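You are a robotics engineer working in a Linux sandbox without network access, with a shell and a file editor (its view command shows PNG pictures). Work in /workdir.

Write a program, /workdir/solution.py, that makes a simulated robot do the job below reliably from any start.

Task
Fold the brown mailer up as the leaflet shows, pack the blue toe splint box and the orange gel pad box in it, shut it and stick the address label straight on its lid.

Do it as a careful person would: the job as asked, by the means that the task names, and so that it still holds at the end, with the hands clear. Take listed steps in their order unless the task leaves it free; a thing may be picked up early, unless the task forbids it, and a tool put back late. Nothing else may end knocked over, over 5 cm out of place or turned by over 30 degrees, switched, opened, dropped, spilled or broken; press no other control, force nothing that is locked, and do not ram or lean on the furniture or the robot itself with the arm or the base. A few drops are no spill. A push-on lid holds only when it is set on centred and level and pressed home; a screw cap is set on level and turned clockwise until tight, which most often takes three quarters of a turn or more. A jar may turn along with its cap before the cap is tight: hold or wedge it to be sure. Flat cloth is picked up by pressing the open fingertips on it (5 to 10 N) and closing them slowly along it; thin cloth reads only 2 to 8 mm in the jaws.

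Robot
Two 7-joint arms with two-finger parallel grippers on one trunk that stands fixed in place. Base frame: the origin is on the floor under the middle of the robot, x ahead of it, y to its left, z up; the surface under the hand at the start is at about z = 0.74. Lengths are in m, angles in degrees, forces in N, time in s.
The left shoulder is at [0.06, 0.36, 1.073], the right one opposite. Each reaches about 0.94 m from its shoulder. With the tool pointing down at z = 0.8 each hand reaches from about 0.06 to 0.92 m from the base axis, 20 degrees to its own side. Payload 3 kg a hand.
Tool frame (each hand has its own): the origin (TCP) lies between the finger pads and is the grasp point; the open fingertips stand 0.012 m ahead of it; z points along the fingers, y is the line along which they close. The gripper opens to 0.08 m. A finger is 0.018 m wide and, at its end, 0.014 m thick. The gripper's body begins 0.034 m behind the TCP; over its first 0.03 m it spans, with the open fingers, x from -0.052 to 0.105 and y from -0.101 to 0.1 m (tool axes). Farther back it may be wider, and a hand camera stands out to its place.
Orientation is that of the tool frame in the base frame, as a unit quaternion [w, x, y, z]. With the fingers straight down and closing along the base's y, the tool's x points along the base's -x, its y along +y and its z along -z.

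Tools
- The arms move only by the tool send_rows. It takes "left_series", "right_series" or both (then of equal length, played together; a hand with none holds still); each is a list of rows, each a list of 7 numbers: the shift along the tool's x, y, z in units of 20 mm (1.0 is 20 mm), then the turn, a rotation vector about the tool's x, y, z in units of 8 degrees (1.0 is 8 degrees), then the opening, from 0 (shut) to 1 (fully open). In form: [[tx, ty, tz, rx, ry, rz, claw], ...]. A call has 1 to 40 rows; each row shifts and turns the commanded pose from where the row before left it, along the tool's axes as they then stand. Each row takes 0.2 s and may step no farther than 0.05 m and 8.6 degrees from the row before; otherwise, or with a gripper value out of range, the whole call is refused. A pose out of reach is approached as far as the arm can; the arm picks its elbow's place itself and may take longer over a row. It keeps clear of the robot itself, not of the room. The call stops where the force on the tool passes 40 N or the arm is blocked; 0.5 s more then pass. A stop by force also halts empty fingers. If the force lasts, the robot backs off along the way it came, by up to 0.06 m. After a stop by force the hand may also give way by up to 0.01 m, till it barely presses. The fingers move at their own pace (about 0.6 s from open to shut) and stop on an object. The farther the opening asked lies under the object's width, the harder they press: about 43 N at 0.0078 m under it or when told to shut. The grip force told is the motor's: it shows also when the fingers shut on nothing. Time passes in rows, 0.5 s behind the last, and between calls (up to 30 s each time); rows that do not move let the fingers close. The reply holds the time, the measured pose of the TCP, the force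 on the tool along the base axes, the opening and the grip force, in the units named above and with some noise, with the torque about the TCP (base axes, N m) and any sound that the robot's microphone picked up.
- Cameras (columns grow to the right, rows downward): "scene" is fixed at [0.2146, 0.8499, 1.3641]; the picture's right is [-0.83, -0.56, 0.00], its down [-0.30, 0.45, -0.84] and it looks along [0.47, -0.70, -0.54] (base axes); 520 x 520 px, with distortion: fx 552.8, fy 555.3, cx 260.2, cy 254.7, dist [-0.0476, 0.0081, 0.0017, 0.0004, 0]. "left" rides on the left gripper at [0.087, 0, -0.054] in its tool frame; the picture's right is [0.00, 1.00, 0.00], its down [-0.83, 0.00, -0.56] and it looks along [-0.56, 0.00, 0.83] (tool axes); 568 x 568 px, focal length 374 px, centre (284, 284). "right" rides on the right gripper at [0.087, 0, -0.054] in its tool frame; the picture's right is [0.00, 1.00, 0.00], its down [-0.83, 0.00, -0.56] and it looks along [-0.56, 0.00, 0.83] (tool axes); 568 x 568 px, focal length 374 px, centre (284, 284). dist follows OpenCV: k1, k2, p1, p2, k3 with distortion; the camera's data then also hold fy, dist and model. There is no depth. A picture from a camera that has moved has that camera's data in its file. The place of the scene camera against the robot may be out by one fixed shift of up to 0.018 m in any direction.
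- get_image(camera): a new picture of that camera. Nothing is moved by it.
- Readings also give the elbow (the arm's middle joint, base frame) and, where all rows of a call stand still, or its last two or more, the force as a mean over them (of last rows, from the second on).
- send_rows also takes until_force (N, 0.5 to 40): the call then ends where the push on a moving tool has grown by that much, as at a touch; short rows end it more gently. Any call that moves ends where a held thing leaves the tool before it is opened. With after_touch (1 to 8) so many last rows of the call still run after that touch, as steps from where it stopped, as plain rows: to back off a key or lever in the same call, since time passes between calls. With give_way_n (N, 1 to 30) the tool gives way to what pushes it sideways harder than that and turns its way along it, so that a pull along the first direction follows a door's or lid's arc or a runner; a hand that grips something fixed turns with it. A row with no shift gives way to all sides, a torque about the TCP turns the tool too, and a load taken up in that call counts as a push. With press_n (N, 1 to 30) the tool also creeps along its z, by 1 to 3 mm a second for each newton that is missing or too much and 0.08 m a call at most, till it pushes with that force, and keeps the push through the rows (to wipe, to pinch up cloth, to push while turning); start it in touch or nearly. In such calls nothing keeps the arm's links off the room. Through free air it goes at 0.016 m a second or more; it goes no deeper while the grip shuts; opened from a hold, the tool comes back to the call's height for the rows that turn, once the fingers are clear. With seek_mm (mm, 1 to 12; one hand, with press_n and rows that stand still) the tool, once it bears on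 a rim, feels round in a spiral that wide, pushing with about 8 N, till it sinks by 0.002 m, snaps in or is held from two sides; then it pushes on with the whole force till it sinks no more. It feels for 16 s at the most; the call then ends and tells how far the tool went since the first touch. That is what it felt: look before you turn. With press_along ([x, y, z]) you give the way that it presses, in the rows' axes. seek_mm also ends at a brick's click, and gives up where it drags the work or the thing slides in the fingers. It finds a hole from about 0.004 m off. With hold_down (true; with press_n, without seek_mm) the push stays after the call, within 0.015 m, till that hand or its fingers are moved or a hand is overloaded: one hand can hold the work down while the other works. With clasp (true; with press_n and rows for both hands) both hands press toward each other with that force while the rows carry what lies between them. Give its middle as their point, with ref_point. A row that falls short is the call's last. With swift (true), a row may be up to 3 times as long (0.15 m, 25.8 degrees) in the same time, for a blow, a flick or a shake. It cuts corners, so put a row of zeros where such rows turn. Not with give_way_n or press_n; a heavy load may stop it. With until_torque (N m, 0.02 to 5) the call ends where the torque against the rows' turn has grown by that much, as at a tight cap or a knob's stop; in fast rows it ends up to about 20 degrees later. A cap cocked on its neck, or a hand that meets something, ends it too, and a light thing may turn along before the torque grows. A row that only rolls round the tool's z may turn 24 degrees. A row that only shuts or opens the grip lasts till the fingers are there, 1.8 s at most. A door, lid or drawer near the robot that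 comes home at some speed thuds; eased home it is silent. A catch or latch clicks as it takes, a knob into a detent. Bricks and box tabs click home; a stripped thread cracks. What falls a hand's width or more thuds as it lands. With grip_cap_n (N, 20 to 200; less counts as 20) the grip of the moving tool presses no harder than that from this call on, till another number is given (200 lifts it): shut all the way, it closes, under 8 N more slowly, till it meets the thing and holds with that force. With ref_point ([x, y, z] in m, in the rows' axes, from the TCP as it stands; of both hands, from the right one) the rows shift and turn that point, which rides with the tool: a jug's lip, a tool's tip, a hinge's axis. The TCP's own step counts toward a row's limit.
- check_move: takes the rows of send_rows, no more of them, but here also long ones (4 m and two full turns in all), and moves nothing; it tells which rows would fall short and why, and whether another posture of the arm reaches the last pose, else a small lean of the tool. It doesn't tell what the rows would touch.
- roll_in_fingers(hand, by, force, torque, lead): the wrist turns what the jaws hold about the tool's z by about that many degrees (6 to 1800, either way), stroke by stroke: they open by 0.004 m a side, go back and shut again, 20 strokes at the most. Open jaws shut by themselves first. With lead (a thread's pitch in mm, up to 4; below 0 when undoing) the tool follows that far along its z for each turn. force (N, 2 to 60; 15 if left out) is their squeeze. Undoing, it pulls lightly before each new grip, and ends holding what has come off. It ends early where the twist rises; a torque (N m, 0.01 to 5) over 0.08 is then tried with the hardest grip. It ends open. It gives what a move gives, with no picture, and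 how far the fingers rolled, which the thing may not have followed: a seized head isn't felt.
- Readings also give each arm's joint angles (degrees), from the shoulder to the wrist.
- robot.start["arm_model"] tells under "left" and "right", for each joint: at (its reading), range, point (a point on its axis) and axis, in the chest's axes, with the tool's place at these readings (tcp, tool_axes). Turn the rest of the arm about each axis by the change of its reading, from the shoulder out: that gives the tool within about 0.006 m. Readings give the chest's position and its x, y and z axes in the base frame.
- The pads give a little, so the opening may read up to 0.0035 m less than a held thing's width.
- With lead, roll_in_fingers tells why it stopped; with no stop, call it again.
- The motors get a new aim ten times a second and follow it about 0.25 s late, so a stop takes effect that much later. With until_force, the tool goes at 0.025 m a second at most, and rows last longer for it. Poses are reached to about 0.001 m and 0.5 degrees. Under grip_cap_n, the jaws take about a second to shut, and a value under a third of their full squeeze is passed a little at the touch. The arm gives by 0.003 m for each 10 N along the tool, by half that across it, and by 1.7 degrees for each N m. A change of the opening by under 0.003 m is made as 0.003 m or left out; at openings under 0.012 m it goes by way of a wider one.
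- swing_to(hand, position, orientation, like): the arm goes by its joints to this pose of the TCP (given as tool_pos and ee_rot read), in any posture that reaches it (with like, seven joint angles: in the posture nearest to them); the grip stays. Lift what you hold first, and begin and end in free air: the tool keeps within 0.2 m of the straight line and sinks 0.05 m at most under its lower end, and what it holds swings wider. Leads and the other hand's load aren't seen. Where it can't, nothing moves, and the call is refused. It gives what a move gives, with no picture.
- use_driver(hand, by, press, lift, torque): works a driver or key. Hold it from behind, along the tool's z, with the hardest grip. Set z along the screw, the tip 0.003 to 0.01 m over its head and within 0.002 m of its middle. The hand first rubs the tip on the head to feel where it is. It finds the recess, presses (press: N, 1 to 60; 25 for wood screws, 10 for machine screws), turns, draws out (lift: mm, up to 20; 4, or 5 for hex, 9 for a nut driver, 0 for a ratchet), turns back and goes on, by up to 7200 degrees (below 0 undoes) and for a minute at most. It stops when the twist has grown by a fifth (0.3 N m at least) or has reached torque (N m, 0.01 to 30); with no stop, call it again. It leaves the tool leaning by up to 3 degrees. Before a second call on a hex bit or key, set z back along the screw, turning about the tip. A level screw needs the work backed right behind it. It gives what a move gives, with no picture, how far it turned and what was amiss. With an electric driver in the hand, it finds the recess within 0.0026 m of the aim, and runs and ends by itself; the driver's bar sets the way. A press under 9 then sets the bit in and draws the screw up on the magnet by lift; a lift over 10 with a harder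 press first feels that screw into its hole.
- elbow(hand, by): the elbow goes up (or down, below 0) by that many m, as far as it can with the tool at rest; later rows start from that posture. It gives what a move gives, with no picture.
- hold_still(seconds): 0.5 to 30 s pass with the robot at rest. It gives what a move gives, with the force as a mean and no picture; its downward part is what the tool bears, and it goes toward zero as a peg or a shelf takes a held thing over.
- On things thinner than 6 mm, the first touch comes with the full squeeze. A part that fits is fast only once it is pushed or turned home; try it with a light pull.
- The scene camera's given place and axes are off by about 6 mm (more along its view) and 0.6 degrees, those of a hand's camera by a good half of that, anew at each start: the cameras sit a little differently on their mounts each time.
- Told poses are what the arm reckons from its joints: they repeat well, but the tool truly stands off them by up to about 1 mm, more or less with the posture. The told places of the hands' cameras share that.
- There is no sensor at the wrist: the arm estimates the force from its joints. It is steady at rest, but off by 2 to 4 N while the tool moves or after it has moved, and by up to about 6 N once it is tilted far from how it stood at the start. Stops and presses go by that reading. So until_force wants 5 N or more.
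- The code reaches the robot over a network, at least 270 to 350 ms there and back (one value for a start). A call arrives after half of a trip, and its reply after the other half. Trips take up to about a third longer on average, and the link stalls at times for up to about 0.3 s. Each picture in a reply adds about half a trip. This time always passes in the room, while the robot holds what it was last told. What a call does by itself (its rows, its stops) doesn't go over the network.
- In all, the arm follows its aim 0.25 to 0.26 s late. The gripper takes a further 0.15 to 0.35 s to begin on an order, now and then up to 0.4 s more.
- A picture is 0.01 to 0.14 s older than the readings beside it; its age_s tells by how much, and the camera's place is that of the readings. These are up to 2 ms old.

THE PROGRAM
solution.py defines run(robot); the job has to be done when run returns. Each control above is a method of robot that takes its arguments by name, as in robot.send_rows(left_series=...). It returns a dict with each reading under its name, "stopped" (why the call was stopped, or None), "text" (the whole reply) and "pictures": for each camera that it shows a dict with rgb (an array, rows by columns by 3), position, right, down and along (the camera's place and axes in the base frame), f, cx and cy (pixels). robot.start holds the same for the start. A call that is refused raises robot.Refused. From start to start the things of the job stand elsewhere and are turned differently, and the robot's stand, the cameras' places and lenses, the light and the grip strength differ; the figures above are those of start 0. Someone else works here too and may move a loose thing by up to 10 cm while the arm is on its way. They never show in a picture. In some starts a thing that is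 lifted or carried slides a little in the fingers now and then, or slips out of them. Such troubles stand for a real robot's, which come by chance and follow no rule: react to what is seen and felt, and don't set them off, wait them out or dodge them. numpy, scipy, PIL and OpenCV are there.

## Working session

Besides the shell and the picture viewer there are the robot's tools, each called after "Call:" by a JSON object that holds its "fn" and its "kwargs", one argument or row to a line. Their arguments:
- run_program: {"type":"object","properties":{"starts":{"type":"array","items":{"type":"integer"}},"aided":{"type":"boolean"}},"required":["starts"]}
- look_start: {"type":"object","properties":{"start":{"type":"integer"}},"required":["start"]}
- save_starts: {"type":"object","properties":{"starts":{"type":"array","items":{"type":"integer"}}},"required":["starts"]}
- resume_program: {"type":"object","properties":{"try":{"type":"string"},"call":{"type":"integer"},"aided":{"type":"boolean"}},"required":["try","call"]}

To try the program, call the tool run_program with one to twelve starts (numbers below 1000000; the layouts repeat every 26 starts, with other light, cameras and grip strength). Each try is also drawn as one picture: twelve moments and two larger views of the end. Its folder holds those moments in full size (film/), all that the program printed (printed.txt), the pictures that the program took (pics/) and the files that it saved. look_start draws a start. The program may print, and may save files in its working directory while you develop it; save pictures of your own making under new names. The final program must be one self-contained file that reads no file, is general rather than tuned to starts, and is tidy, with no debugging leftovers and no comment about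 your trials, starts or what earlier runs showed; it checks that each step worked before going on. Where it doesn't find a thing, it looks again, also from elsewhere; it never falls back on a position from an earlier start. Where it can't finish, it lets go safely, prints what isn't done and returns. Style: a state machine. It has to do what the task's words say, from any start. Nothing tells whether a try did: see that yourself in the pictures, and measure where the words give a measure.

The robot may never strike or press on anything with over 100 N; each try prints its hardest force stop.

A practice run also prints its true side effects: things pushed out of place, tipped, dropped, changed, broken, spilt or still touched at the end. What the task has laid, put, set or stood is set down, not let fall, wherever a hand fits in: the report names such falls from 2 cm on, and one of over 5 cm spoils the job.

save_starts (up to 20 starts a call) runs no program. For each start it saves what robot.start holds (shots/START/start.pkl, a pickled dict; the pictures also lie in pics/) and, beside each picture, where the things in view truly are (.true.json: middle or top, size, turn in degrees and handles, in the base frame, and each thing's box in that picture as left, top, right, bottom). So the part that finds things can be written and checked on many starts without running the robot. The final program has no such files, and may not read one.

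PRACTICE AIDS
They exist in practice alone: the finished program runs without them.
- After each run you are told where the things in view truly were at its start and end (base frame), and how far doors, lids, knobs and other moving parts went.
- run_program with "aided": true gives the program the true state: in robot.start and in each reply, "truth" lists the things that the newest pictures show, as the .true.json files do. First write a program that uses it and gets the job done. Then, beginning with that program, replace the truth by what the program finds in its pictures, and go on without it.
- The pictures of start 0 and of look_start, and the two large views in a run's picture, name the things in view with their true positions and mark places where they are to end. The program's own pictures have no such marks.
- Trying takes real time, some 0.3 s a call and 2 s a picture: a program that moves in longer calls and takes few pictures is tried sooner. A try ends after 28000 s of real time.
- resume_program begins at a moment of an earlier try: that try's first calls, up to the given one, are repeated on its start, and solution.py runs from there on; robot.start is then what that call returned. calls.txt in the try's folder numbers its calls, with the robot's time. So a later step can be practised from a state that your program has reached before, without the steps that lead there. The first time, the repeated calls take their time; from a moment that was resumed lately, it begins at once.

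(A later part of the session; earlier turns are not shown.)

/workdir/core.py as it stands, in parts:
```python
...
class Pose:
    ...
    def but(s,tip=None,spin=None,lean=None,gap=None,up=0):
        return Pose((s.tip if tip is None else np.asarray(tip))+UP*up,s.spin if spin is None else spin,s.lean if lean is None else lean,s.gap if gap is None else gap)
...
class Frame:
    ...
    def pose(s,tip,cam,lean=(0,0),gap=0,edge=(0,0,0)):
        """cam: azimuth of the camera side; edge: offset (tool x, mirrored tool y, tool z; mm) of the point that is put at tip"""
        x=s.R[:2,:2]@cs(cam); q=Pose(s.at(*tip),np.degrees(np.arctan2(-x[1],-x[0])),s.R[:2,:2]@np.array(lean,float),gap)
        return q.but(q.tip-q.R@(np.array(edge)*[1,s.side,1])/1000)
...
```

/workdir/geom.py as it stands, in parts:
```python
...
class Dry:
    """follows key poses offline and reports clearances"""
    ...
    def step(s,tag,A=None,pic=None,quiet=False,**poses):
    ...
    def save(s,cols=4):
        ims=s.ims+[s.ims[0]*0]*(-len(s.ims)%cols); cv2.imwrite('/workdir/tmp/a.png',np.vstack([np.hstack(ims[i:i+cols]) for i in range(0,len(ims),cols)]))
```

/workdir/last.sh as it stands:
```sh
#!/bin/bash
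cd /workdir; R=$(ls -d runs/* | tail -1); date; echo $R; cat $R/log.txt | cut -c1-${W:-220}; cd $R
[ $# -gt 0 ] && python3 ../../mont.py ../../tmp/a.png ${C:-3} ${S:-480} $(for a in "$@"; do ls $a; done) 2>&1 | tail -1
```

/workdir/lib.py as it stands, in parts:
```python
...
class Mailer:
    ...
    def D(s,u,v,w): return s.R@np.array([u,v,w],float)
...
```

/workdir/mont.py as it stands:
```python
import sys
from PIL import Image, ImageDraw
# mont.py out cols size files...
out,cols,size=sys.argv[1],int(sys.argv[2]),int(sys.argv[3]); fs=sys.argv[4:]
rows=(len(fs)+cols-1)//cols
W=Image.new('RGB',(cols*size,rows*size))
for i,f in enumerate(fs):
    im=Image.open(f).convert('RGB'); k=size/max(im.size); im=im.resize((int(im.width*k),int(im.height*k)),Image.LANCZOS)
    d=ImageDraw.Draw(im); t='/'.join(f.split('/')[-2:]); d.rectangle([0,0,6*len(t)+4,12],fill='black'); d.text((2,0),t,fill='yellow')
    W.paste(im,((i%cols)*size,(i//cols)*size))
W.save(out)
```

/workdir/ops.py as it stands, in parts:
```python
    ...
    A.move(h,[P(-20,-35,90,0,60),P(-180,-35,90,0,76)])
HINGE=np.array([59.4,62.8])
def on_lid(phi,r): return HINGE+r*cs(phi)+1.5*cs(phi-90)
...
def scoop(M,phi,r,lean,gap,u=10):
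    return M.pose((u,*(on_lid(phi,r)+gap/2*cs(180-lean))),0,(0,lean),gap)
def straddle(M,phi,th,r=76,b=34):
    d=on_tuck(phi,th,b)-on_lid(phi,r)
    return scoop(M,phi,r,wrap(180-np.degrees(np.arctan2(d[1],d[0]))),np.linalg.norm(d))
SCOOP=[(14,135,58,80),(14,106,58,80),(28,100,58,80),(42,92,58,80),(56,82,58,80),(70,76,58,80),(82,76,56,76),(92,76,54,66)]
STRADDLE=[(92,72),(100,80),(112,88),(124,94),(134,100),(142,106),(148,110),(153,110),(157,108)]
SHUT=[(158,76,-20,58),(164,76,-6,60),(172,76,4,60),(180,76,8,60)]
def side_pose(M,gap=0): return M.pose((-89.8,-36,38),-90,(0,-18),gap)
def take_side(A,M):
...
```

Call:
{"fn": "resume_program", "kwargs": {
  "try": "054_start9",
  "call": 224,
  "aided": true
}}

```text
start 9: the program crashed; ended at 667 s after 30 calls; force stops 1, the hardest at 43 N; side effects: parcel lid is still touched; parcel front is still touched; parcel flap is still touched; picture: runs/055_start9/film.png
truly, at the start (base frame, m): brown mailer middle [0.536, 0.162, 0.741], turned -81.0 degrees; blue toe splint box middle [0.604, 0.457, 0.749], turned 46.0 degrees; brown mailer inside top [0.54, 0.163, 0.743], turned -81.0 degrees; orange gel pad box middle [0.804, 0.395, 0.748], turned 15.0 degrees; address label middle [0.719, -0.194, 0.815], turned -58.0 degrees; brown mailer left inner wall middle [0.507, 0.351, 0.741], turned to 0.0 degrees (shut 90.0, open 0.0); brown mailer left wall top middle [0.512, 0.318, 0.741], turned to 0.0 degrees (shut 90.0, open 0.0); brown mailer left outer wall middle [0.517, 0.285, 0.741], turned to -0.0 degrees (shut 90.0, open 0.0); brown mailer left back ear middle [0.603, 0.289, 0.741], turned to 0.0 degrees (shut 90.0, open 0.0); brown mailer left front ear middle [0.434, 0.263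, 0.741], turned to -0.0 degrees (shut 90.0, open 0.0); brown mailer right inner wall middle [0.565, -0.027, 0.741], turned to 0.0 degrees (shut 90.0, open 0.0); brown mailer right wall top middle [0.56, 0.006, 0.741], turned to 0.0 degrees (shut 90.0, open 0.0); brown mailer right outer wall middle [0.555, 0.04, 0.741], turned to -0.0 degrees (shut 90.0, open 0.0); brown mailer right back ear middle [0.638, 0.062, 0.741], turned to 0.0 degrees (shut 90.0, open 0.0); brown mailer left lid wing middle [0.691, 0.292, 0.741], turned to 0.0 degrees (shut 90.0, open 0.0); label feeder middle [0.755, -0.172, 0.777], turned -58.0 degrees
truly, at the end (base frame, m): brown mailer middle [0.506, -0.025, 0.776], turned -9.0 degrees; address label middle [0.719, -0.194, 0.815], turned -58.0 degrees; brown mailer lid middle [0.517, 0.044, 0.841], turned to 54.8 degrees (shut 90.0, open 0.0); brown mailer tuck flap middle [0.511, 0.006, 0.881], turned to 103.8 degrees (shut 90.0, open 0.0); brown mailer right lid wing middle [0.596, 0.01, 0.836], turned to 88.0 degrees (shut 90.0, open 0.0); brown mailer front wall middle [0.503, -0.051, 0.834], turned to 91.0 degrees (shut 90.0, open 0.0); brown mailer right wall top middle [0.601, -0.002, 0.824], turned to 85.1 degrees (shut 90.0, open 0.0); brown mailer back wall middle [0.516, 0.038, 0.765], turned to 87.5 degrees (shut 90.0, open 0.0); brown mailer right inner wall middle [0.595, -0.019, 0.801], turned to 94.2 degrees (shut 90.0, open 0.0); brown mailer right outer wall middle [0.602, -0.021, 0.8], turned to 89.6 degrees (shut 90.0, open 0.0); brown mailer left lid wing middle [0.432, 0.035, 0.836], turned to 88.0 degrees (shut 90.0, open 0.0); brown mailer right front ear middle [0.594, -0.046, 0.817], turned to 89.5 degrees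 (shut 90.0, open 0.0); brown mailer left wall top middle [0.423, 0.025, 0.824], turned to 89.0 degrees (shut 90.0, open 0.0); brown mailer left inner wall middle [0.424, 0.007, 0.8], turned to 90.4 degrees (shut 90.0, open 0.0); brown mailer left front ear middle [0.416, -0.019, 0.817], turned to 89.5 degrees (shut 90.0, open 0.0); brown mailer left outer wall middle [0.417, 0.007, 0.8], turned to 89.5 degrees (shut 90.0, open 0.0)
truly, parts that move: brown mailer left inner wall turns from 90 (shut) to 0 (open) degrees: 0 at the start, 0 to 110.3 on the way, 90.4 at the end; brown mailer left wall top turns from 90 (shut) to 0 (open) degrees: 0 at the start, 0 to 99 on the way, 89 at the end; brown mailer left outer wall turns from 90 (shut) to 0 (open) degrees: -0 at the start, -0 to 90.4 on the way, 89.5 at the end; brown mailer left back ear turns from 90 (shut) to 0 (open) degrees: 0 at the start, 0 to 90 on the way, 89.5 at the end; brown mailer left front ear turns from 90 (shut) to 0 (open) degrees: -0 at the start, -0 to 90 on the way, 89.5 at the end; brown mailer right inner wall turns from 90 (shut) to 0 (open) degrees: 0 at the start, 0 to 94.2 on the way, 94.2 at the end; brown mailer right wall top turns from 90 (shut) to 0 (open) degrees: 0 at the start, 0 to 88 on the way, 85.1 at the end; brown mailer right outer wall turns from 90 (shut) to 0 (open) degrees: -0 at the start, -0 to 90.4 on the way, 89.6 at the end
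Traceback (most recent call last):
  File "solution.py", line 8, in run
    close(A,M); A.pic('scene','closed')
    ~~~~~^^^^^
  File "/workdir/ops.py", line 198, in close
    for k in STRADDLE[1:]: A.move(W,straddle(M,*k),step=0.005); st(A,M,W,k,K)
                           ~~~~~~^^^^^^^^^^^^^^^^^^^^^^^^^^^^^
  File "/workdir/core.py", line 78, in move
    def move(s,h,keys,step=0.03,swing=8,**kw): return s.send({h:s.path(h,keys,step,swing)},**kw)
                                                      ~~~~~~^^^^^^^^^^^^^^^^^^^^^^^^^^^^^^^^^^^^
  File "/workdir/core.py", line 70, in send
    if 'limit' in s.last['stopped'] or not('until_force' in kw): raise Halt(s.last['stopped'])
                                                                 ^^^^^^^^^^^^^^^^^^^^^^^^^^^^^
core.Halt: stopped in row 2 (left hand): the force on the tool passed its limit at 43 N (the readings are from after the stop); the commanded pose is now the measured one
```

```bash
cd /workdir && ./last.sh slid.png film/*1[0-2]*; ls runs/055_start9 runs/055_start9/film
```

```text
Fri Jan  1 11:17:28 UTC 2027
runs/055_start9
[0.488 0.059 0.74 ] -91.0
[0.547 0.063 0.74 ] -13.0
behind l 627.8 [  9.3 167.2 128.1] c [ 10.  167.5 128. ] F [-1.3  1.1  5.5] g 0.0792 M[0.529,0.051,0.742] y0 t1 fW=89.2 Llidwing=85.5 lid=-63.6 Rlidwing=84.9 tuck=68
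(14, 106, 58, 80) l 629.4 [  8.7 139.1 121.1] c [ 10.  139.3 121. ] F [-0.4  2.1  5.1] g 0.0792 M[0.529,0.051,0.742] y0 t1 fW=89.3 Llidwing=85.5 lid=-61.5 Rlidwing=84.9 tuck=96.5
(28, 100, 58, 80) l 631.1 [  9.3 124.6 141.6] c [ 10.  125.1 142.4] F [-1.4  1.6  4.6] g 0.0792 M[0.529,0.051,0.742] y0 t1 fW=89.3 Llidwing=85.5 lid=-48.5 Rlidwing=84.9 tuck=82.4
(42, 92, 58, 80) l 632.7 [  9.5 105.4 156.5] c [ 10.  105.5 157.3] F [-0.8 -0.2  5.1] g 0.0792 M[0.529,0.051,0.742] y0 t1 fW=89.3 Llidwing=85.5 lid=-38.1 Rlidwing=84.9 tuck=75
(56, 82, 58, 80) l 634.1 [  9.1  83.3 162.8] c [ 10.   83.2 164. ] F [-0.1  1.   4.7] g 0.0792 M[0.53,0.051,0.743] y0 t1 fW=89.3 Llidwing=85.5 lid=-29.7 Rlidwing=84.9 tuck=75.5
(70, 76, 58, 80) l 635.6 [  9.3  63.9 166.3] c [ 10.   63.5 167.7] F [-0.2  1.3  4.2] g 0.0792 M[0.53,0.051,0.743] y0 t1 fW=89.3 Llidwing=85.5 lid=-30.1 Rlidwing=84.9 tuck=54.2
(82, 76, 56, 76) l 637.4 [  8.9  47.9 167.8] c [ 10.   48.1 169.5] F [-0.1  1.2  3.1] g 0.0763 M[0.529,0.051,0.743] y0 t1 fW=89.3 Llidwing=85.5 lid=-19.2 Rlidwing=84.9 tuck=50.9
STOP stopped in row 2 (left hand): the held thing left the tool; the commanded pose is now the 
(92, 76, 54, 66) l 640.3 [  9.4  38.2 165.8] c [ 10.   36.7 165.6] F [-0.9  2.6  4.3] g 0.0647 M[0.529,0.049,0.742] y1 t0 fW=89.3 Llidwing=85.5 lid=-11.4 Rlidwing=84.9 tuck=31.8
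str l 645.4 [  9.5  41.9 166.1] c [ 10.   38.7 160.8] F [ 1.9  6.4 18.1] g 0.0581 M[0.53,0.047,0.741] y1 t0 fW=89.4 Llidwing=85.5 lid=-14.2 Rlidwing=84.9 tuck=36.5
STOP stopped in row 1 (left hand): the held thing left the tool; the commanded pose is now the 
let go l 652.4 [ 10.6  38.7 160.9] c [ 10.   38.7 160.8] F [-0.5  0.8  3.7] g 0.0548 M[0.524,0.027,0.741] y-3 t0 fW=89.4 Llidwing=85.5 lid=-25.2 Rlidwing=84.9 tuck=47.5
(100, 80) l 654.0 [ 10.4  25.3 155.3] c [ 10.   25.  154.9] F [0.7 0.2 2.9] g 0.0548 M[0.522,0.021,0.741] y-4 t0 fW=89.4 Llidwing=85.5 lid=-23.9 Rlidwing=84.9 tuck=52.8
(112, 88) l 655.8 [ 11.    6.3 144.6] c [ 10.    7.1 143.9] F [-1.7  0.4  3.2] g 0.0517 M[0.52,0.017,0.741] y-4 t0 fW=89.4 Llidwing=85.5 lid=-17.8 Rlidwing=84.9 tuck=72.3
(124, 94) l 657.7 [ 10.8  -7.8 131.2] c [ 10.   -7.7 130.2] F [-1.8  0.9  2.8] g 0.0486 M[0.517,0.013,0.741] y-6 t0 fW=89.4 Llidwing=85.5 lid=-11.5 Rlidwing=84.9 tuck=90.4
(134, 100) l 659.3 [  8.6 -18.5 125.6] c [ 10.  -17.1 116.7] F [-4.   1.5 21.2] g 0.046 M[0.517,0.013,0.741] y-6 t0 fW=89.4 Llidwing=85.5 lid=-0.7 Rlidwing=84.9 tuck=94.8
(142, 106) l 661.3 [  9.9 -21.3 110.9] c [ 10.  -22.2 105. ] F [-1.   4.9 14.6] g 0.0462 M[0.512,0.009,0.768] y-9 t28 fW=89.4 Llidwing=87.9 lid=45.2 Rlidwing=87.9 tuck=90
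STOP stopped in row 2 (left hand): the held thing left the tool; the commanded pose is now the 
(148, 110) l 664.6 [  9.9 -27.7 100.3] c [ 10.  -25.1  96.1] F [ 2.7 -1.6 13.2] g 0.0416 M[0.506,-0.022,0.78] y-9 t44 fW=91.3 Llidwing=88.1 lid=55.5 Rlidwing=88.1 tuck=105.3
(153, 110) l 665.9 [  9.3 -35.4 100.3] c [ 10.  -27.6  88.8] F [ 1.9 -6.  29.3] g 0.0416 M[0.506,-0.025,0.777] y-9 t40 fW=91.3 Llidwing=88.1 lid=57.3 Rlidwing=88.1 tuck=104
STOP stopped in row 2 (left hand): the force on the tool passed its limit at 43 N (the readings
runs/055_start9:
calls.txt
film
film.png
log.txt
pics
printed.txt
slid.pkl
slid.png
solution.py

runs/055_start9/film:
00_512s.png
01_539s.png
02_539s.png
03_573s.png
04_605s.png
05_605s.png
06_610s.png
07_610s.png
08_621s.png
09_654s.png
10_654s.png
11_667s.png
```

View /workdir/runs/055_start9/film.png

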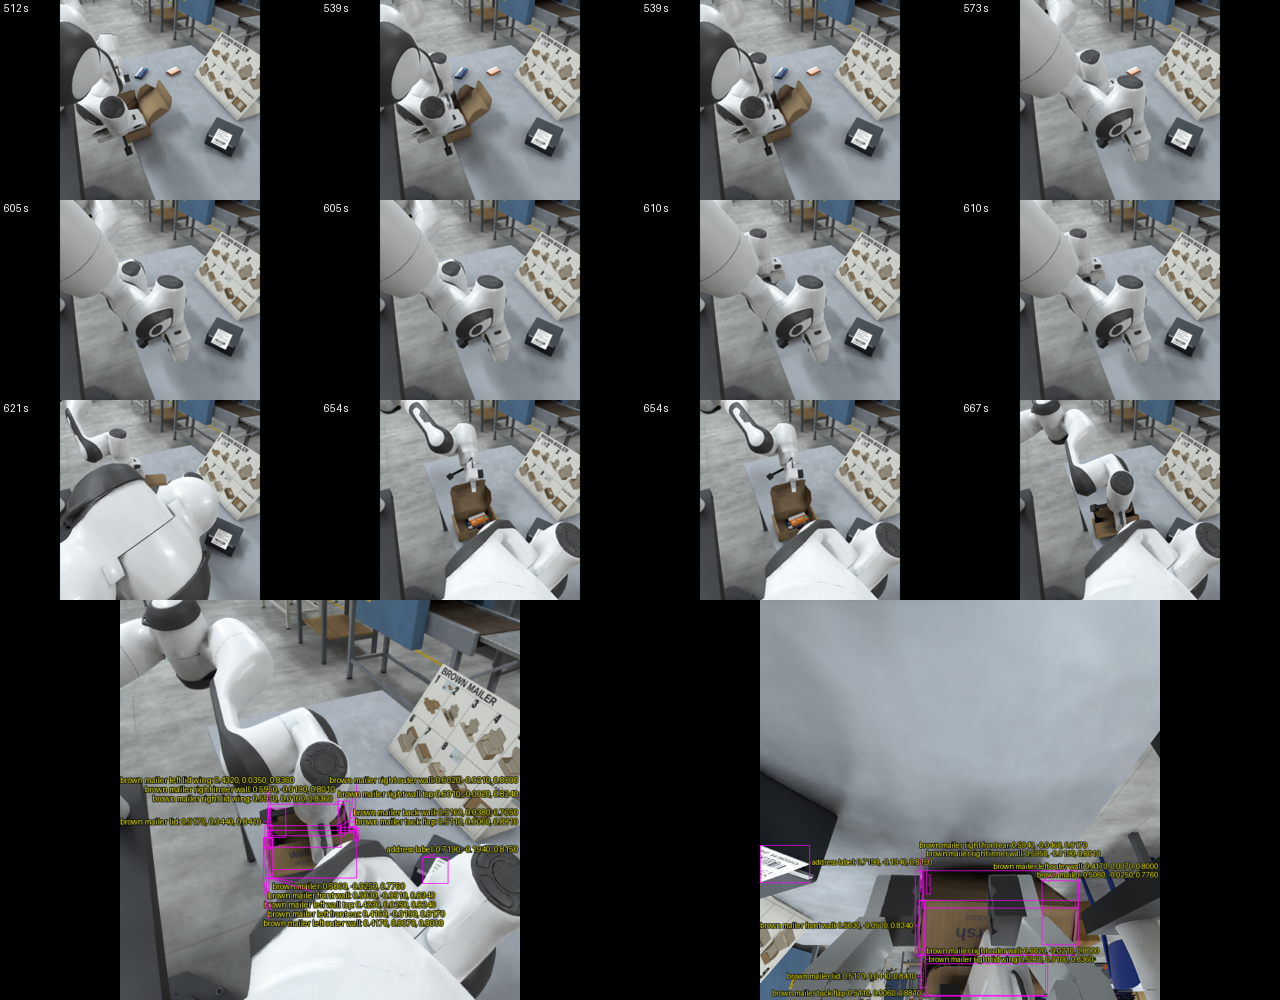

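```bash
cd /workdir && tail -32 runs/055_start9/calls.txt | head -12; python3 -c "
import pickle
p,t=pickle.load(open('runs/055_start9/slid.pkl','rb'))
for x in t:
    if x['name']=='brown mailer': print(x)
print(p.keys())"; cat geom.py; cat d6.py
```

```text
223 609.6 s send_rows
224 610.0 s get_image
225 612.4 s send_rows
226 614.1 s send_rows
227 615.5 s send_rows
228 616.8 s send_rows
229 620.8 s send_rows
230 621.2 s get_image
231 626.2 s send_rows
232 627.8 s send_rows
233 629.4 s send_rows
234 631.1 s send_rows
{'name': 'brown mailer', 'centre': [0.547, 0.063, 0.745], 'size': [0.186, 0.113, 0.003], 'yaw': -13.0, 'tilt': 2, 'foot_top_z': [0.74, 0.749]}
dict_keys(['position', 'right', 'down', 'along', 'f', 'cx', 'cy', 'fy', 'dist', 'model', 'age_s', 'rgb'])
"""offline geometry: hand, arm and mailer models (mm for the hand and mailer)"""
import numpy as np, cv2, pickle
from functools import lru_cache
from scipy.spatial.transform import Rotation as Rot
from lib import rot, unit, frame, Mailer
I3=np.eye(3)
@lru_cache(None)
def hand_boxes(gap):
    B=[]
    def box(n,x,y,z,R=I3):
        lo=np.array([x[0],y[0],z[0]],float); hi=np.array([x[1],y[1],z[1]],float); B.append((n,(lo+hi)/2,abs(hi-lo)/2,R))
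    for s,n in ((1,'+'),(-1,'-')):
        g=gap/2
        box('pad'+n,(-9,9),(s*g,s*(g+14.5)),(-7,12))
        box('fing'+n,(-10,10),(s*(g+2),s*(g+20)),(-16,-7))
        box('fing'+n,(-10.5,10.5),(s*(g+2),s*(g+26)),(-35,-16))
    box('body',(-21,21),(-102,102),(-104,-34)); box('body',(-26,26),(-60,60),(-104,-40)); box('body',(-32,32),(-32,32),(-112,-80))
    box('block',(-54,-28),(-19,19),(-83,-44))
    B.append(('cam',np.array([95.,0,-66]),np.array([15.,18,13]),rot([0,1,0],-34)))
    B.append(('stalk',np.array([56.,0,-83]),np.array([32.,6,6]),rot([0,1,0],-24)))
    for a in (0,45): B.append(('wrist',np.array([0.,0,-185]),np.array([38.,38,75]),rot([0,0,1],a)))
    box('bump',(-30,30),(0,90),(-152,-112)); box('cable',(-8,8),(-106,0),(-125,-104))
    return B
@lru_cache(None)
def hand_points(gap):
    P=[];N=[]
    for n,c,h,R in hand_boxes(gap):
        st=4 if n[:3] in('pad','fin') else 9
        g=[np.linspace(-x,x,max(2,int(2*x/st)+1)) for x in h]
        X=np.stack(np.meshgrid(*g),-1).reshape(-1,3); X=X[(np.abs(X)>h-1e-6).any(1)]
        P.append(X@R.T+c); N+=[n]*len(X)
    return np.vstack(P),np.array(N)
def hand_sdf(X,gap):
    D=[]
    for n,c,h,R in hand_boxes(gap):
        q=np.abs((X-c)@R)-h; D.append(np.linalg.norm(np.maximum(q,0),axis=1)+np.minimum(q.max(1),0))
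    return np.array(D)
def G(g): return int(round(g*80))
def hand_vs_points(pose,X):
    p,R,g=pose; D=hand_sdf((X-p)@R*1000,G(g)); i=np.unravel_index(D.argmin(),D.shape)
    return D[i],hand_boxes(G(g))[i[0]][0],i[1]
def hand_world(pose):
    p,R,g=pose; P,N=hand_points(G(g)); return p+P@R.T/1000,N
def hand_hand(a,b):
    X,N=hand_world(b); d,n,i=hand_vs_points(a,X); return d,n,N[i]
def hand_table(pose,edge):
    X,N=hand_world(pose); q=np.stack([edge-X[:,0],X[:,2]-0.74],1)*1000
    d=np.linalg.norm(np.maximum(q,0),axis=1)+np.minimum(q.max(1),0); return d.min(),N[d.argmin()]
# ---- mailer: name: parent, hinge point (flat uv), outward direction, polygon (flat uv)
def mirror(P): return [(-u,v) for u,v in P]
def rect(u0,u1,v0,v1): return [(u0,v0),(u1,v0),(u1,v1),(u0,v1)]
PAN={'base':(None,None,None,rect(-93.2,93.2,-56.5,56.5)),
 'fW':('base',(0,-56.5),(0,-1),rect(-90,90,-116.5,-56.5)),'bW':('base',(0,56.5),(0,1),rect(-90,90,56.5,117.9)),
 'lid':('bW',(0,117.9),(0,1),rect(-82,82,117.9,227)),
 'tuck':('lid',(0,227),(0,1),[(-77.5,227),(77.5,227),(77.5,263),(72,276),(60,281),(-60,281),(-72,276),(-77.5,263)])}
EAR=[(0,2.5),(47,2.5),(51,6),(51,43),(26,57.5),(0,58)]
for s,n in ((1,'R'),(-1,'L')):
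    m=lambda P:[(s*u,v) for u,v in P]
    PAN[n+'fE']=('fW',(s*89.9,0),(s,0),m([(89.9+a,-56.5-b) for a,b in EAR]))
    PAN[n+'bE']=('bW',(s*89.9,0),(s,0),m([(89.9+a,56.5+b) for a,b in EAR]))
    PAN[n+'lidwing']=('lid',(s*82,0),(s,0),m([(82+a,117.9+b) for a,b in [(0,2),(10,4),(22,11),(33,22),(44,37),(50,48),(51,84),(0,104)]]))
    PAN[n+'outW']=('base',(s*93.2,0),(s,0),m(rect(93.2,154.3,-57.5,57.5)))
    PAN[n+'Wtop']=(n+'outW',(s*154.3,0),(s,0),m(rect(154.3,161.1,-54,54)))
    PAN[n+'inW']=(n+'Wtop',(s*161.1,0),(s,0),m([(161.1,-54),(220,-51),(220,-40),(222.5,-39),(222.5,-21),(220,-20),(220,20),(222.5,21),(222.5,39),(220,40),(220,51),(161.1,54)]))
def panel_frames(A):
    T={'base':(I3,np.zeros(3))}
    for n,(par,h,o,P) in PAN.items():
        if par is None: continue
        R=rot([o[1],-o[0],0],A.get(n,0)); h=np.array([*h,1.5]); Rp,tp=T[par]; T[n]=(Rp@R,tp+Rp@(h-R@h))
    return T
def flat2box(A,n,u,v,w=1.5):
    R,t=panel_frames(A)[n]; return R@np.array([u,v,w])+t
@lru_cache(None)
def panel_pts(n):
    P=np.array(PAN[n][3],float); o=[]
    for a,b in zip(P,np.roll(P,-1,0)): o+=list(np.linspace(a,b,int(np.linalg.norm(b-a)/2)+2))
    lo,hi=P.min(0),P.max(0)
    o+=[(u,v) for u in np.arange(lo[0],hi[0],5) for v in np.arange(lo[1],hi[1],5) if cv2.pointPolygonTest(P.astype(np.float32),(float(u),float(v)),False)>0]
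    return np.c_[np.array(o),np.full(len(o),1.5)]
def hand_mailer(pose,M,A,lim=6):
    out=[]
    for n,(R,t) in panel_frames(A).items():
        X=M.c+(panel_pts(n)@R.T+t)@M.R.T/1000
        D=hand_sdf((X-pose[0])@pose[1]*1000,G(pose[2])).min(1)-1.45; seen={}
        for (bn,*_),d in zip(hand_boxes(G(pose[2])),D):
            bn=bn.rstrip('+-') if pose[2]<0.05 else bn
            if d<lim: seen[bn]=min(d,seen.get(bn,99))
        out+=['%s/%s%+.0f'%(bn,n,d) for bn,d in seen.items()]
    return out
# ---- arms
AM=pickle.load(open('/workdir/shots/0/start.pkl','rb'))['arm_model']; CH=np.array([0,0,1.073])
class Arm:
    def __init__(s,h):
        m=AM[h]; s.q0=np.radians(m['at']); s.lim=np.radians(m['range']); s.pt=np.array(m['point'])+CH; s.ax=np.array([unit(a) for a in m['axis']])
        s.tcp=np.array(m['tcp'])+CH; s.R=Rot.from_matrix(np.array(m['tool_axes']).T).as_matrix()
    def fk(s,q):
        R=I3; t=np.zeros(3); P=[];A=[]
        Q=Rot.from_rotvec(s.ax*(q-s.q0)[:,None]).as_matrix()
        for i in range(7):
            P.append(R@s.pt[i]+t); A.append(R@s.ax[i]); t=t+R@(s.pt[i]-Q[i]@s.pt[i]); R=R@Q[i]
        return R@s.tcp+t,R@s.R,np.array(P),np.array(A)
    def ik(s,p,R,q,it=40):
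        q=q.copy(); mid=s.lim.mean(1); half=(s.lim[:,1]-s.lim[:,0])/2
        for k in range(it):
            x,Q,P,A=s.fk(q); e=np.r_[p-x,0.3*Rot.from_matrix(R@Q.T).as_rotvec()]
            if np.linalg.norm(e)<2e-4 and k>1: break
            J=np.vstack([np.cross(A,x-P).T,0.3*A.T]); Jp=J.T@np.linalg.inv(J@J.T+2e-4*np.eye(6))
            z=(q-mid)/half; g=-0.3*z**7; g[2]-=0.03*q[2]
            dq=Jp@e+((np.eye(7)-Jp@J)@g if k<it-10 else 0); dq*=min(1,0.3/np.abs(dq).max()); q=np.clip(q+dq,s.lim[:,0],s.lim[:,1])
        return q,np.linalg.norm(e)*1000
    def caps(s,q):
        x,Q,P,A=s.fk(q); w=P[4]; j7=x-Q[:,2]*0.207; e=P[3]
        return [(P[0],e,0.075),(e,e*.35+w*.65,0.075),(e*.35+w*.65,w,0.06),(w-A[5]*0.03,w+A[5]*0.03,0.06),(w,j7,0.052)]
ARM={h:Arm(h) for h in('left','right')}
def caps_pts(c): return np.vstack([np.c_[np.linspace(a,b,8),np.full(8,r)] for a,b,r in c])
def arm_arm(qs,poses):
    C={h:caps_pts(ARM[h].caps(qs[h])) for h in qs}; a,b=C['left'],C['right']
    d=(np.linalg.norm(a[:,None,:3]-b[None,:,:3],axis=2)-a[:,None,3]-b[None,:,3]).min()*1000
    for h,o in(('left','right'),('right','left')):
        p,R,g=poses[h]; d=min(d,(hand_sdf((C[o][:,:3]-p)@R*1000,G(g)).min(0)-C[o][:,3]*1000).min())
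    return d
def arm_table(h,q,edge):
    C=caps_pts(ARM[h].caps(q))[8:]; return (C[:,2]-C[:,3]-0.74).min()*1000
def draw(M,A,poses,edge=0.4,qs=None,view=(-60,25),size=480,span=0.55,centre=(0,20,70),extra=()):
    az,el=np.radians(view); a=-(M.R@np.array([np.cos(el)*np.cos(az),np.cos(el)*np.sin(az),np.sin(el)])); r=unit(np.cross(a,[0,0,1])); d=np.cross(a,r); c=M.P(*centre)
    F=[]
    def quad(P,col,sub=4):
        P=np.array(P)
        if len(P)==4 and sub>1:
            t=np.linspace(0,1,sub+1); g=lambda i,j:(P[0]*(1-t[i])+P[1]*t[i])*(1-t[j])+(P[3]*(1-t[i])+P[2]*t[i])*t[j]
            for i in range(sub):
                for j in range(sub): F.append((np.array([g(i,j),g(i+1,j),g(i+1,j+1),g(i,j+1)]),col,0))
        else: F.append((P,col,1))
    for n,(R,t) in panel_frames(A).items():
        P=np.array(PAN[n][3]); quad(M.c+(np.c_[P,np.full(len(P),1.5)]@R.T+t)@M.R.T/1000,(90,160,210) if n in('base','lid') or 'out' in n else (70,130,190) if n[-1]=='E' or 'wing' in n else (120,185,225))
    for h,(p,R,g) in poses.items():
        for n,cc,hh,Q in hand_boxes(G(g)):
            for ax in range(3):
                for sg in(-1,1):
                    o=[k for k in range(3) if k!=ax]; X=np.zeros((4,3)); X[:,ax]=sg; X[:,o]=[(-1,-1),(1,-1),(1,1),(-1,1)]
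                    quad(p+((X*hh)@Q.T+cc)@R.T/1000,(60,60,60) if n[:3] in('pad','cam','blo','sta') else (230,200,200) if h=='left' else (200,230,200),3 if hh.max()>30 else 1)
    im=np.full((size,size,3),255,np.uint8); pr=lambda P:np.int32(np.c_[(P-c)@r,(P-c)@d]/span*size+size/2)
    cv2.fillPoly(im,[pr(np.array([[edge,-.6,.74],[edge,.7,.74],[1.1,.7,.74],[1.1,-.6,.74]]))],(225,225,225))
    for P,col,ol in sorted(F,key=lambda f:-(f[0].mean(0)@a)):
        n=np.cross(P[1]-P[0],P[2]-P[0]); k=0.6+0.4*abs(unit(n+1e-12)@unit([.3,.5,.8])); cv2.fillPoly(im,[pr(P)],tuple(float(x*k) for x in col))
        if ol: cv2.polylines(im,[pr(P)],True,(0,0,0),1)
    for h,q in (qs or {}).items():
        for p0,p1,rr in ARM[h].caps(q): u=pr(np.array([p0,p1])); cv2.line(im,tuple(map(int,u[0])),tuple(map(int,u[1])),(255,0,0) if h=='left' else (0,160,0),2)
    return im
class Dry:
    """follows key poses offline and reports clearances"""
    def __init__(s,M,edge):
        s.M=M; s.edge=edge; s.q={h:ARM[h].q0.copy() for h in ARM}; s.pose={h:(*ARM[h].fk(s.q[h])[:2],1) for h in ARM}; s.A={}; s.ims=[]
    def step(s,tag,A=None,pic=None,quiet=False,**poses):
        s.A.update(A or {}); o=[]
        for h,(p,R,g) in poses.items():
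            p0,R0,_=s.pose[h]; rv=Rot.from_matrix(R0.T@R).as_rotvec(); n=int(max(np.linalg.norm(p-p0)/0.04,np.linalg.norm(rv)/0.15))+1
            for k in range(1,n+1): s.q[h],e=ARM[h].ik(p0+(p-p0)*k/n,R0@Rot.from_rotvec(rv*k/n).as_matrix(),s.q[h])
            s.pose[h]=(p,R,g)
            if e>1: o.append('%s UNREACHED %.0f'%(h[0],e))
        d,a,b=hand_hand(s.pose['left'],s.pose['right'])
        if d<25: o.append('HH %s/%s %.0f'%(a,b,d))
        d=arm_arm(s.q,s.pose)
        if d<25: o.append('AA %.0f'%d)
        for h in ARM:
            c=hand_mailer(s.pose[h],s.M,s.A); d,n=hand_table(s.pose[h],s.edge)
            if d<6 and not(n[:3]=='pad' and d>1): c.append('%s/table%+.0f'%(n,d))
            if arm_table(h,s.q[h],s.edge)<10: c.append('ARM LOW')
            if c or h in poses: o.append(h[0].upper()+':'+' '.join(c)+(' J'+','.join('%.0f'%x for x in np.degrees(s.q[h])) if h in poses and not quiet else ''))
        print(tag,' | '.join(o))
        if pic:
            im=draw(s.M,s.A,s.pose,s.edge,s.q,view=pic); cv2.putText(im,str(tag),(3,14),0,0.5,(0,0,255)); s.ims.append(im)
    def save(s,cols=4):
        ims=s.ims+[s.ims[0]*0]*(-len(s.ims)%cols); cv2.imwrite('/workdir/tmp/a.png',np.vstack([np.hstack(ims[i:i+cols]) for i in range(0,len(ims),cols)]))
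from ops import *
from geom import Dry, Mailer
M=Frame((0.53,0.05),0,-1); D=Dry(Mailer((0.53,0.05),0),0.40)
A={'fW':86.7,'bW':87.3,'lid':-59,'tuck':49}
for n in 'RL': A.update({n+'fE':90,n+'bE':90,n+'outW':90,n+'Wtop':90,n+'inW':90,n+'lidwing':86})
H=side_pose(M,9)
D.step('hold',A,right=H.t())
for i,k in enumerate(SCOOP): D.step(k,{'lid':max(-59,k[0]-87.3)},left=scoop(M,*k).t())
for i,k in enumerate(STRADDLE):
    if i==1:
        q=H.but(tip=H.tip-H.R[:,2]*0.04,gap=24); D.step('up',right=q.t()); D.step('away',right=q.but(tip=q.tip+M.R@[0,-0.30,0.05]).t())
    q=straddle(M,*k); D.step((k,round(q.gap),np.round(q.lean)),{'lid':k[0]-87.3,'tuck':k[1]},left=q.t())
for k in SHUT: D.step(k,{'lid':k[0]-87.3,'tuck':267-k[0]-5},left=scoop(M,*k).t())
```

```bash
cd /workdir && python3 - <<'E'
import re
s=open('ops.py').read()
s=s.replace("HINGE=np.array([59.4,62.8])","HINGE=np.array([57.3,62.9])")
s=s.replace("def side_pose(M,gap=0): return M.pose((-89.8,-36,38),-90,(0,-18),gap)","def side_pose(M,gap=0): return M.pose((-89.8,-29,47),-90,(0,-42),gap)")
open('ops.py','w').write(s)
E
cat > d6.py <<'E'
from ops import *
from geom import Dry, Mailer
M=Frame((0.53,0.05),0,-1); D=Dry(Mailer((0.53,0.05),0),0.40)
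A={'fW':89.3,'bW':89.3,'lid':-59,'tuck':49}
for n in 'RL': A.update({n+'fE':90,n+'bE':90,n+'outW':90,n+'Wtop':90,n+'inW':90,n+'lidwing':86})
H=side_pose(M,9)
D.step('pre',A,right=H.but(tip=H.tip-H.R[:,2]*0.03,gap=24).t())
D.step('hold',A,right=H.t())
for i,k in enumerate(SCOOP): D.step(k,{'lid':max(-59,k[0]-89.3)},left=scoop(M,*k).t())
for i,k in enumerate(STRADDLE):
    if i==5:
        q=H.but(tip=H.tip-H.R[:,2]*0.03,gap=20); D.step('up',right=q.t()); D.step('away',right=q.but(tip=q.tip+M.R@[0,-0.10,0.0]).t())
    q=straddle(M,*k); D.step((k,round(q.gap),np.round(q.lean)),{'lid':k[0]-89.3,'tuck':k[1]},left=q.t(),pic=(180,5) if i in (0,2,4,5,7,8) else None)
for k in SHUT: D.step(k,{'lid':k[0]-89.3,'tuck':267-k[0]-5},left=scoop(M,*k).t(),pic=(180,5) if k[0] in(164,180) else None)
D.save()
E
python3 d6.py
```

```text
pre R:pad+/fW+1 J-14,50,45,112,26,17,-99
hold R:fing+/fW-1 fing-/fW+5 pad+/RfE+3 fing+/RfE+5 pad-/RfE+3 fing-/RfE+5 pad-/RoutW-0 fing-/RoutW+2 pad+/RWtop-0 fing+/RWtop+2 pad-/RWtop-0 fing-/RWtop+2 pad+/RinW-0 fing+/RinW+2 J-10,53,43,109,26,16,-99
(14, 135, 58, 80) L:pad-/tuck-1 fing-/tuck+1 J15,17,-16,137,77,66,-60 | R:fing+/fW-1 fing-/fW+5 pad+/RfE+3 fing+/RfE+5 pad-/RfE+3 fing-/RfE+5 pad-/RoutW-0 fing-/RoutW+2 pad+/RWtop-0 fing+/RWtop+2 pad-/RWtop-0 fing-/RWtop+2 pad+/RinW-0 fing+/RinW+2
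(14, 106, 58, 80) L:body/tuck-1 J17,18,-13,136,80,64,-60 | R:fing+/fW-1 fing-/fW+5 pad+/RfE+3 fing+/RfE+5 pad-/RfE+3 fing-/RfE+5 pad-/RoutW-0 fing-/RoutW+2 pad+/RWtop-0 fing+/RWtop+2 pad-/RWtop-0 fing-/RWtop+2 pad+/RinW-0 fing+/RinW+2
(28, 100, 58, 80) L:pad+/lid+4 pad+/tuck+4 body/tuck-1 J17,15,-12,137,80,62,-57 | R:fing+/fW-1 fing-/fW+5 pad+/RfE+3 fing+/RfE+5 pad-/RfE+3 fing-/RfE+5 pad-/RoutW-0 fing-/RoutW+2 pad+/RWtop-0 fing+/RWtop+2 pad-/RWtop-0 fing-/RWtop+2 pad+/RinW-0 fing+/RinW+2
(42, 92, 58, 80) L:pad+/lid+1 fing+/lid+5 pad+/tuck+3 fing+/tuck+5 body/tuck+0 J19,13,-11,137,80,61,-55 | R:fing+/fW-1 fing-/fW+5 pad+/RfE+3 fing+/RfE+5 pad-/RfE+3 fing-/RfE+5 pad-/RoutW-0 fing-/RoutW+2 pad+/RWtop-0 fing+/RWtop+2 pad-/RWtop-0 fing-/RWtop+2 pad+/RinW-0 fing+/RinW+2
(56, 82, 58, 80) L:pad+/lid+1 body/tuck+5 J20,12,-9,137,82,59,-53 | R:fing+/fW-1 fing-/fW+5 pad+/RfE+3 fing+/RfE+5 pad-/RfE+3 fing-/RfE+5 pad-/RoutW-0 fing-/RoutW+2 pad+/RWtop-0 fing+/RWtop+2 pad-/RWtop-0 fing-/RWtop+2 pad+/RinW-0 fing+/RinW+2
(70, 76, 58, 80) L:pad+/lid+0 fing-/tuck+5 J21,12,-8,136,83,58,-52 | R:fing+/fW-1 fing-/fW+5 pad+/RfE+3 fing+/RfE+5 pad-/RfE+3 fing-/RfE+5 pad-/RoutW-0 fing-/RoutW+2 pad+/RWtop-0 fing+/RWtop+2 pad-/RWtop-0 fing-/RWtop+2 pad+/RinW-0 fing+/RinW+2
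(82, 76, 56, 76) L:pad+/lid+0 pad-/tuck-5 fing-/tuck+3 J23,11,-6,136,83,54,-50 | R:fing+/fW-1 fing-/fW+5 pad+/RfE+3 fing+/RfE+5 pad-/RfE+3 fing-/RfE+5 pad-/RoutW-0 fing-/RoutW+2 pad+/RWtop-0 fing+/RWtop+2 pad-/RWtop-0 fing-/RWtop+2 pad+/RinW-0 fing+/RinW+2
(92, 76, 54, 66) L:pad+/lid+0 pad-/tuck-7 J24,12,-5,135,83,52,-48 | R:fing+/fW-1 fing-/fW+5 pad+/RfE+3 fing+/RfE+5 pad-/RfE+3 fing-/RfE+5 pad-/RoutW-0 fing-/RoutW+2 pad+/RWtop-0 fing+/RWtop+2 pad-/RWtop-0 fing-/RWtop+2 pad+/RinW-0 fing+/RinW+2
((92, 72), 56, array([ 0., 51.])) L:pad+/lid+0 pad-/tuck+0 J24,12,-5,135,81,49,-47 | R:fing+/fW-1 fing-/fW+5 pad+/RfE+3 fing+/RfE+5 pad-/RfE+3 fing-/RfE+5 pad-/RoutW-0 fing-/RoutW+2 pad+/RWtop-0 fing+/RWtop+2 pad-/RWtop-0 fing-/RWtop+2 pad+/RinW-0 fing+/RinW+2
((100, 80), 53, array([ 0., 39.])) L:pad+/lid+0 pad-/tuck+0 J29,12,-4,134,71,38,-34 | R:fing+/fW-1 fing-/fW+5 pad+/RfE+3 fing+/RfE+5 pad-/RfE+3 fing-/RfE+5 pad-/RoutW-0 fing-/RoutW+2 pad+/RWtop-0 fing+/RWtop+2 pad-/RWtop-0 fing-/RWtop+2 pad+/RinW-0 fing+/RinW+2
((112, 88), 50, array([ 0., 23.])) AA 16 | L:pad+/lid+0 pad-/tuck+0 J36,13,-5,132,46,30,-8 | R:fing+/fW-1 fing-/fW+5 pad+/RfE+3 fing+/RfE+5 pad-/RfE+3 fing-/RfE+5 block/Rlidwing+4 pad-/RoutW-0 fing-/RoutW+2 pad+/RWtop-0 fing+/RWtop+2 pad-/RWtop-0 fing-/RWtop+2 pad+/RinW-0 fing+/RinW+2
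((124, 94), 48, array([0., 8.])) HH body/bump 12 | AA -12 | L:pad+/lid+0 pad-/tuck+0 J46,17,-12,128,20,32,18 | R:fing+/fW-1 fing-/fW+5 block/tuck-6 pad+/RfE+3 fing+/RfE+5 pad-/RfE+3 fing-/RfE+5 block/Rlidwing+6 pad-/RoutW-0 fing-/RoutW+2 pad+/RWtop-0 fing+/RWtop+2 pad-/RWtop-0 fing-/RWtop+2 pad+/RinW-0 fing+/RinW+2
((134, 100), 45, array([ 0., -5.])) HH body/bump -11 | AA -47 | L:pad+/lid+0 pad-/tuck+0 J53,22,-17,122,4,40,34 | R:fing+/fW-1 fing-/fW+5 body/tuck-4 block/tuck-4 pad+/RfE+3 fing+/RfE+5 pad-/RfE+3 fing-/RfE+5 block/Rlidwing+4 pad-/RoutW-0 fing-/RoutW+2 pad+/RWtop-0 fing+/RWtop+2 pad-/RWtop-0 fing-/RWtop+2 pad+/RinW-0 fing+/RinW+2
up HH body/body -13 | AA -25 | L:pad+/lid+0 pad-/tuck+0 | R:pad+/fW+1 pad-/RoutW+5 pad+/RWtop+5 pad-/RWtop+5 pad+/RinW+5 J-13,49,45,112,27,18,-100
away L:pad+/lid+0 pad-/tuck+0 | R: J-26,45,46,119,30,22,-109
((142, 106), 43, array([  0., -16.])) L:pad+/lid+0 pad-/tuck+0 J57,28,-19,115,-5,49,43
((148, 110), 41, array([  0., -24.])) HH body/body 16 | L:pad+/lid+0 pad-/tuck+0 J59,32,-20,109,-9,56,47
((153, 110), 41, array([  0., -29.])) HH body/body 4 | AA 2 | L:pad+/lid+0 pad-/tuck+0 J61,35,-20,105,-11,61,49
((157, 108), 42, array([  0., -32.])) HH body/body -6 | AA -15 | L:pad-/fW+2 pad+/lid+0 pad-/tuck+0 J61,38,-20,103,-12,64,50
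(158, 76, -20, 58) HH body/body 3 | L:pad+/lid+0 J57,33,-17,110,-7,52,47
(164, 76, -6, 60) HH body/body 13 | L:pad+/lid+0 J50,28,-11,117,1,39,39
(172, 76, 4, 60) HH body/body 22 | L:pad+/lid+0 J43,27,-5,122,11,29,29
(180, 76, 8, 60) HH body/body 24 | L:pad+/lid-1 J39,28,-1,123,16,25,23
```

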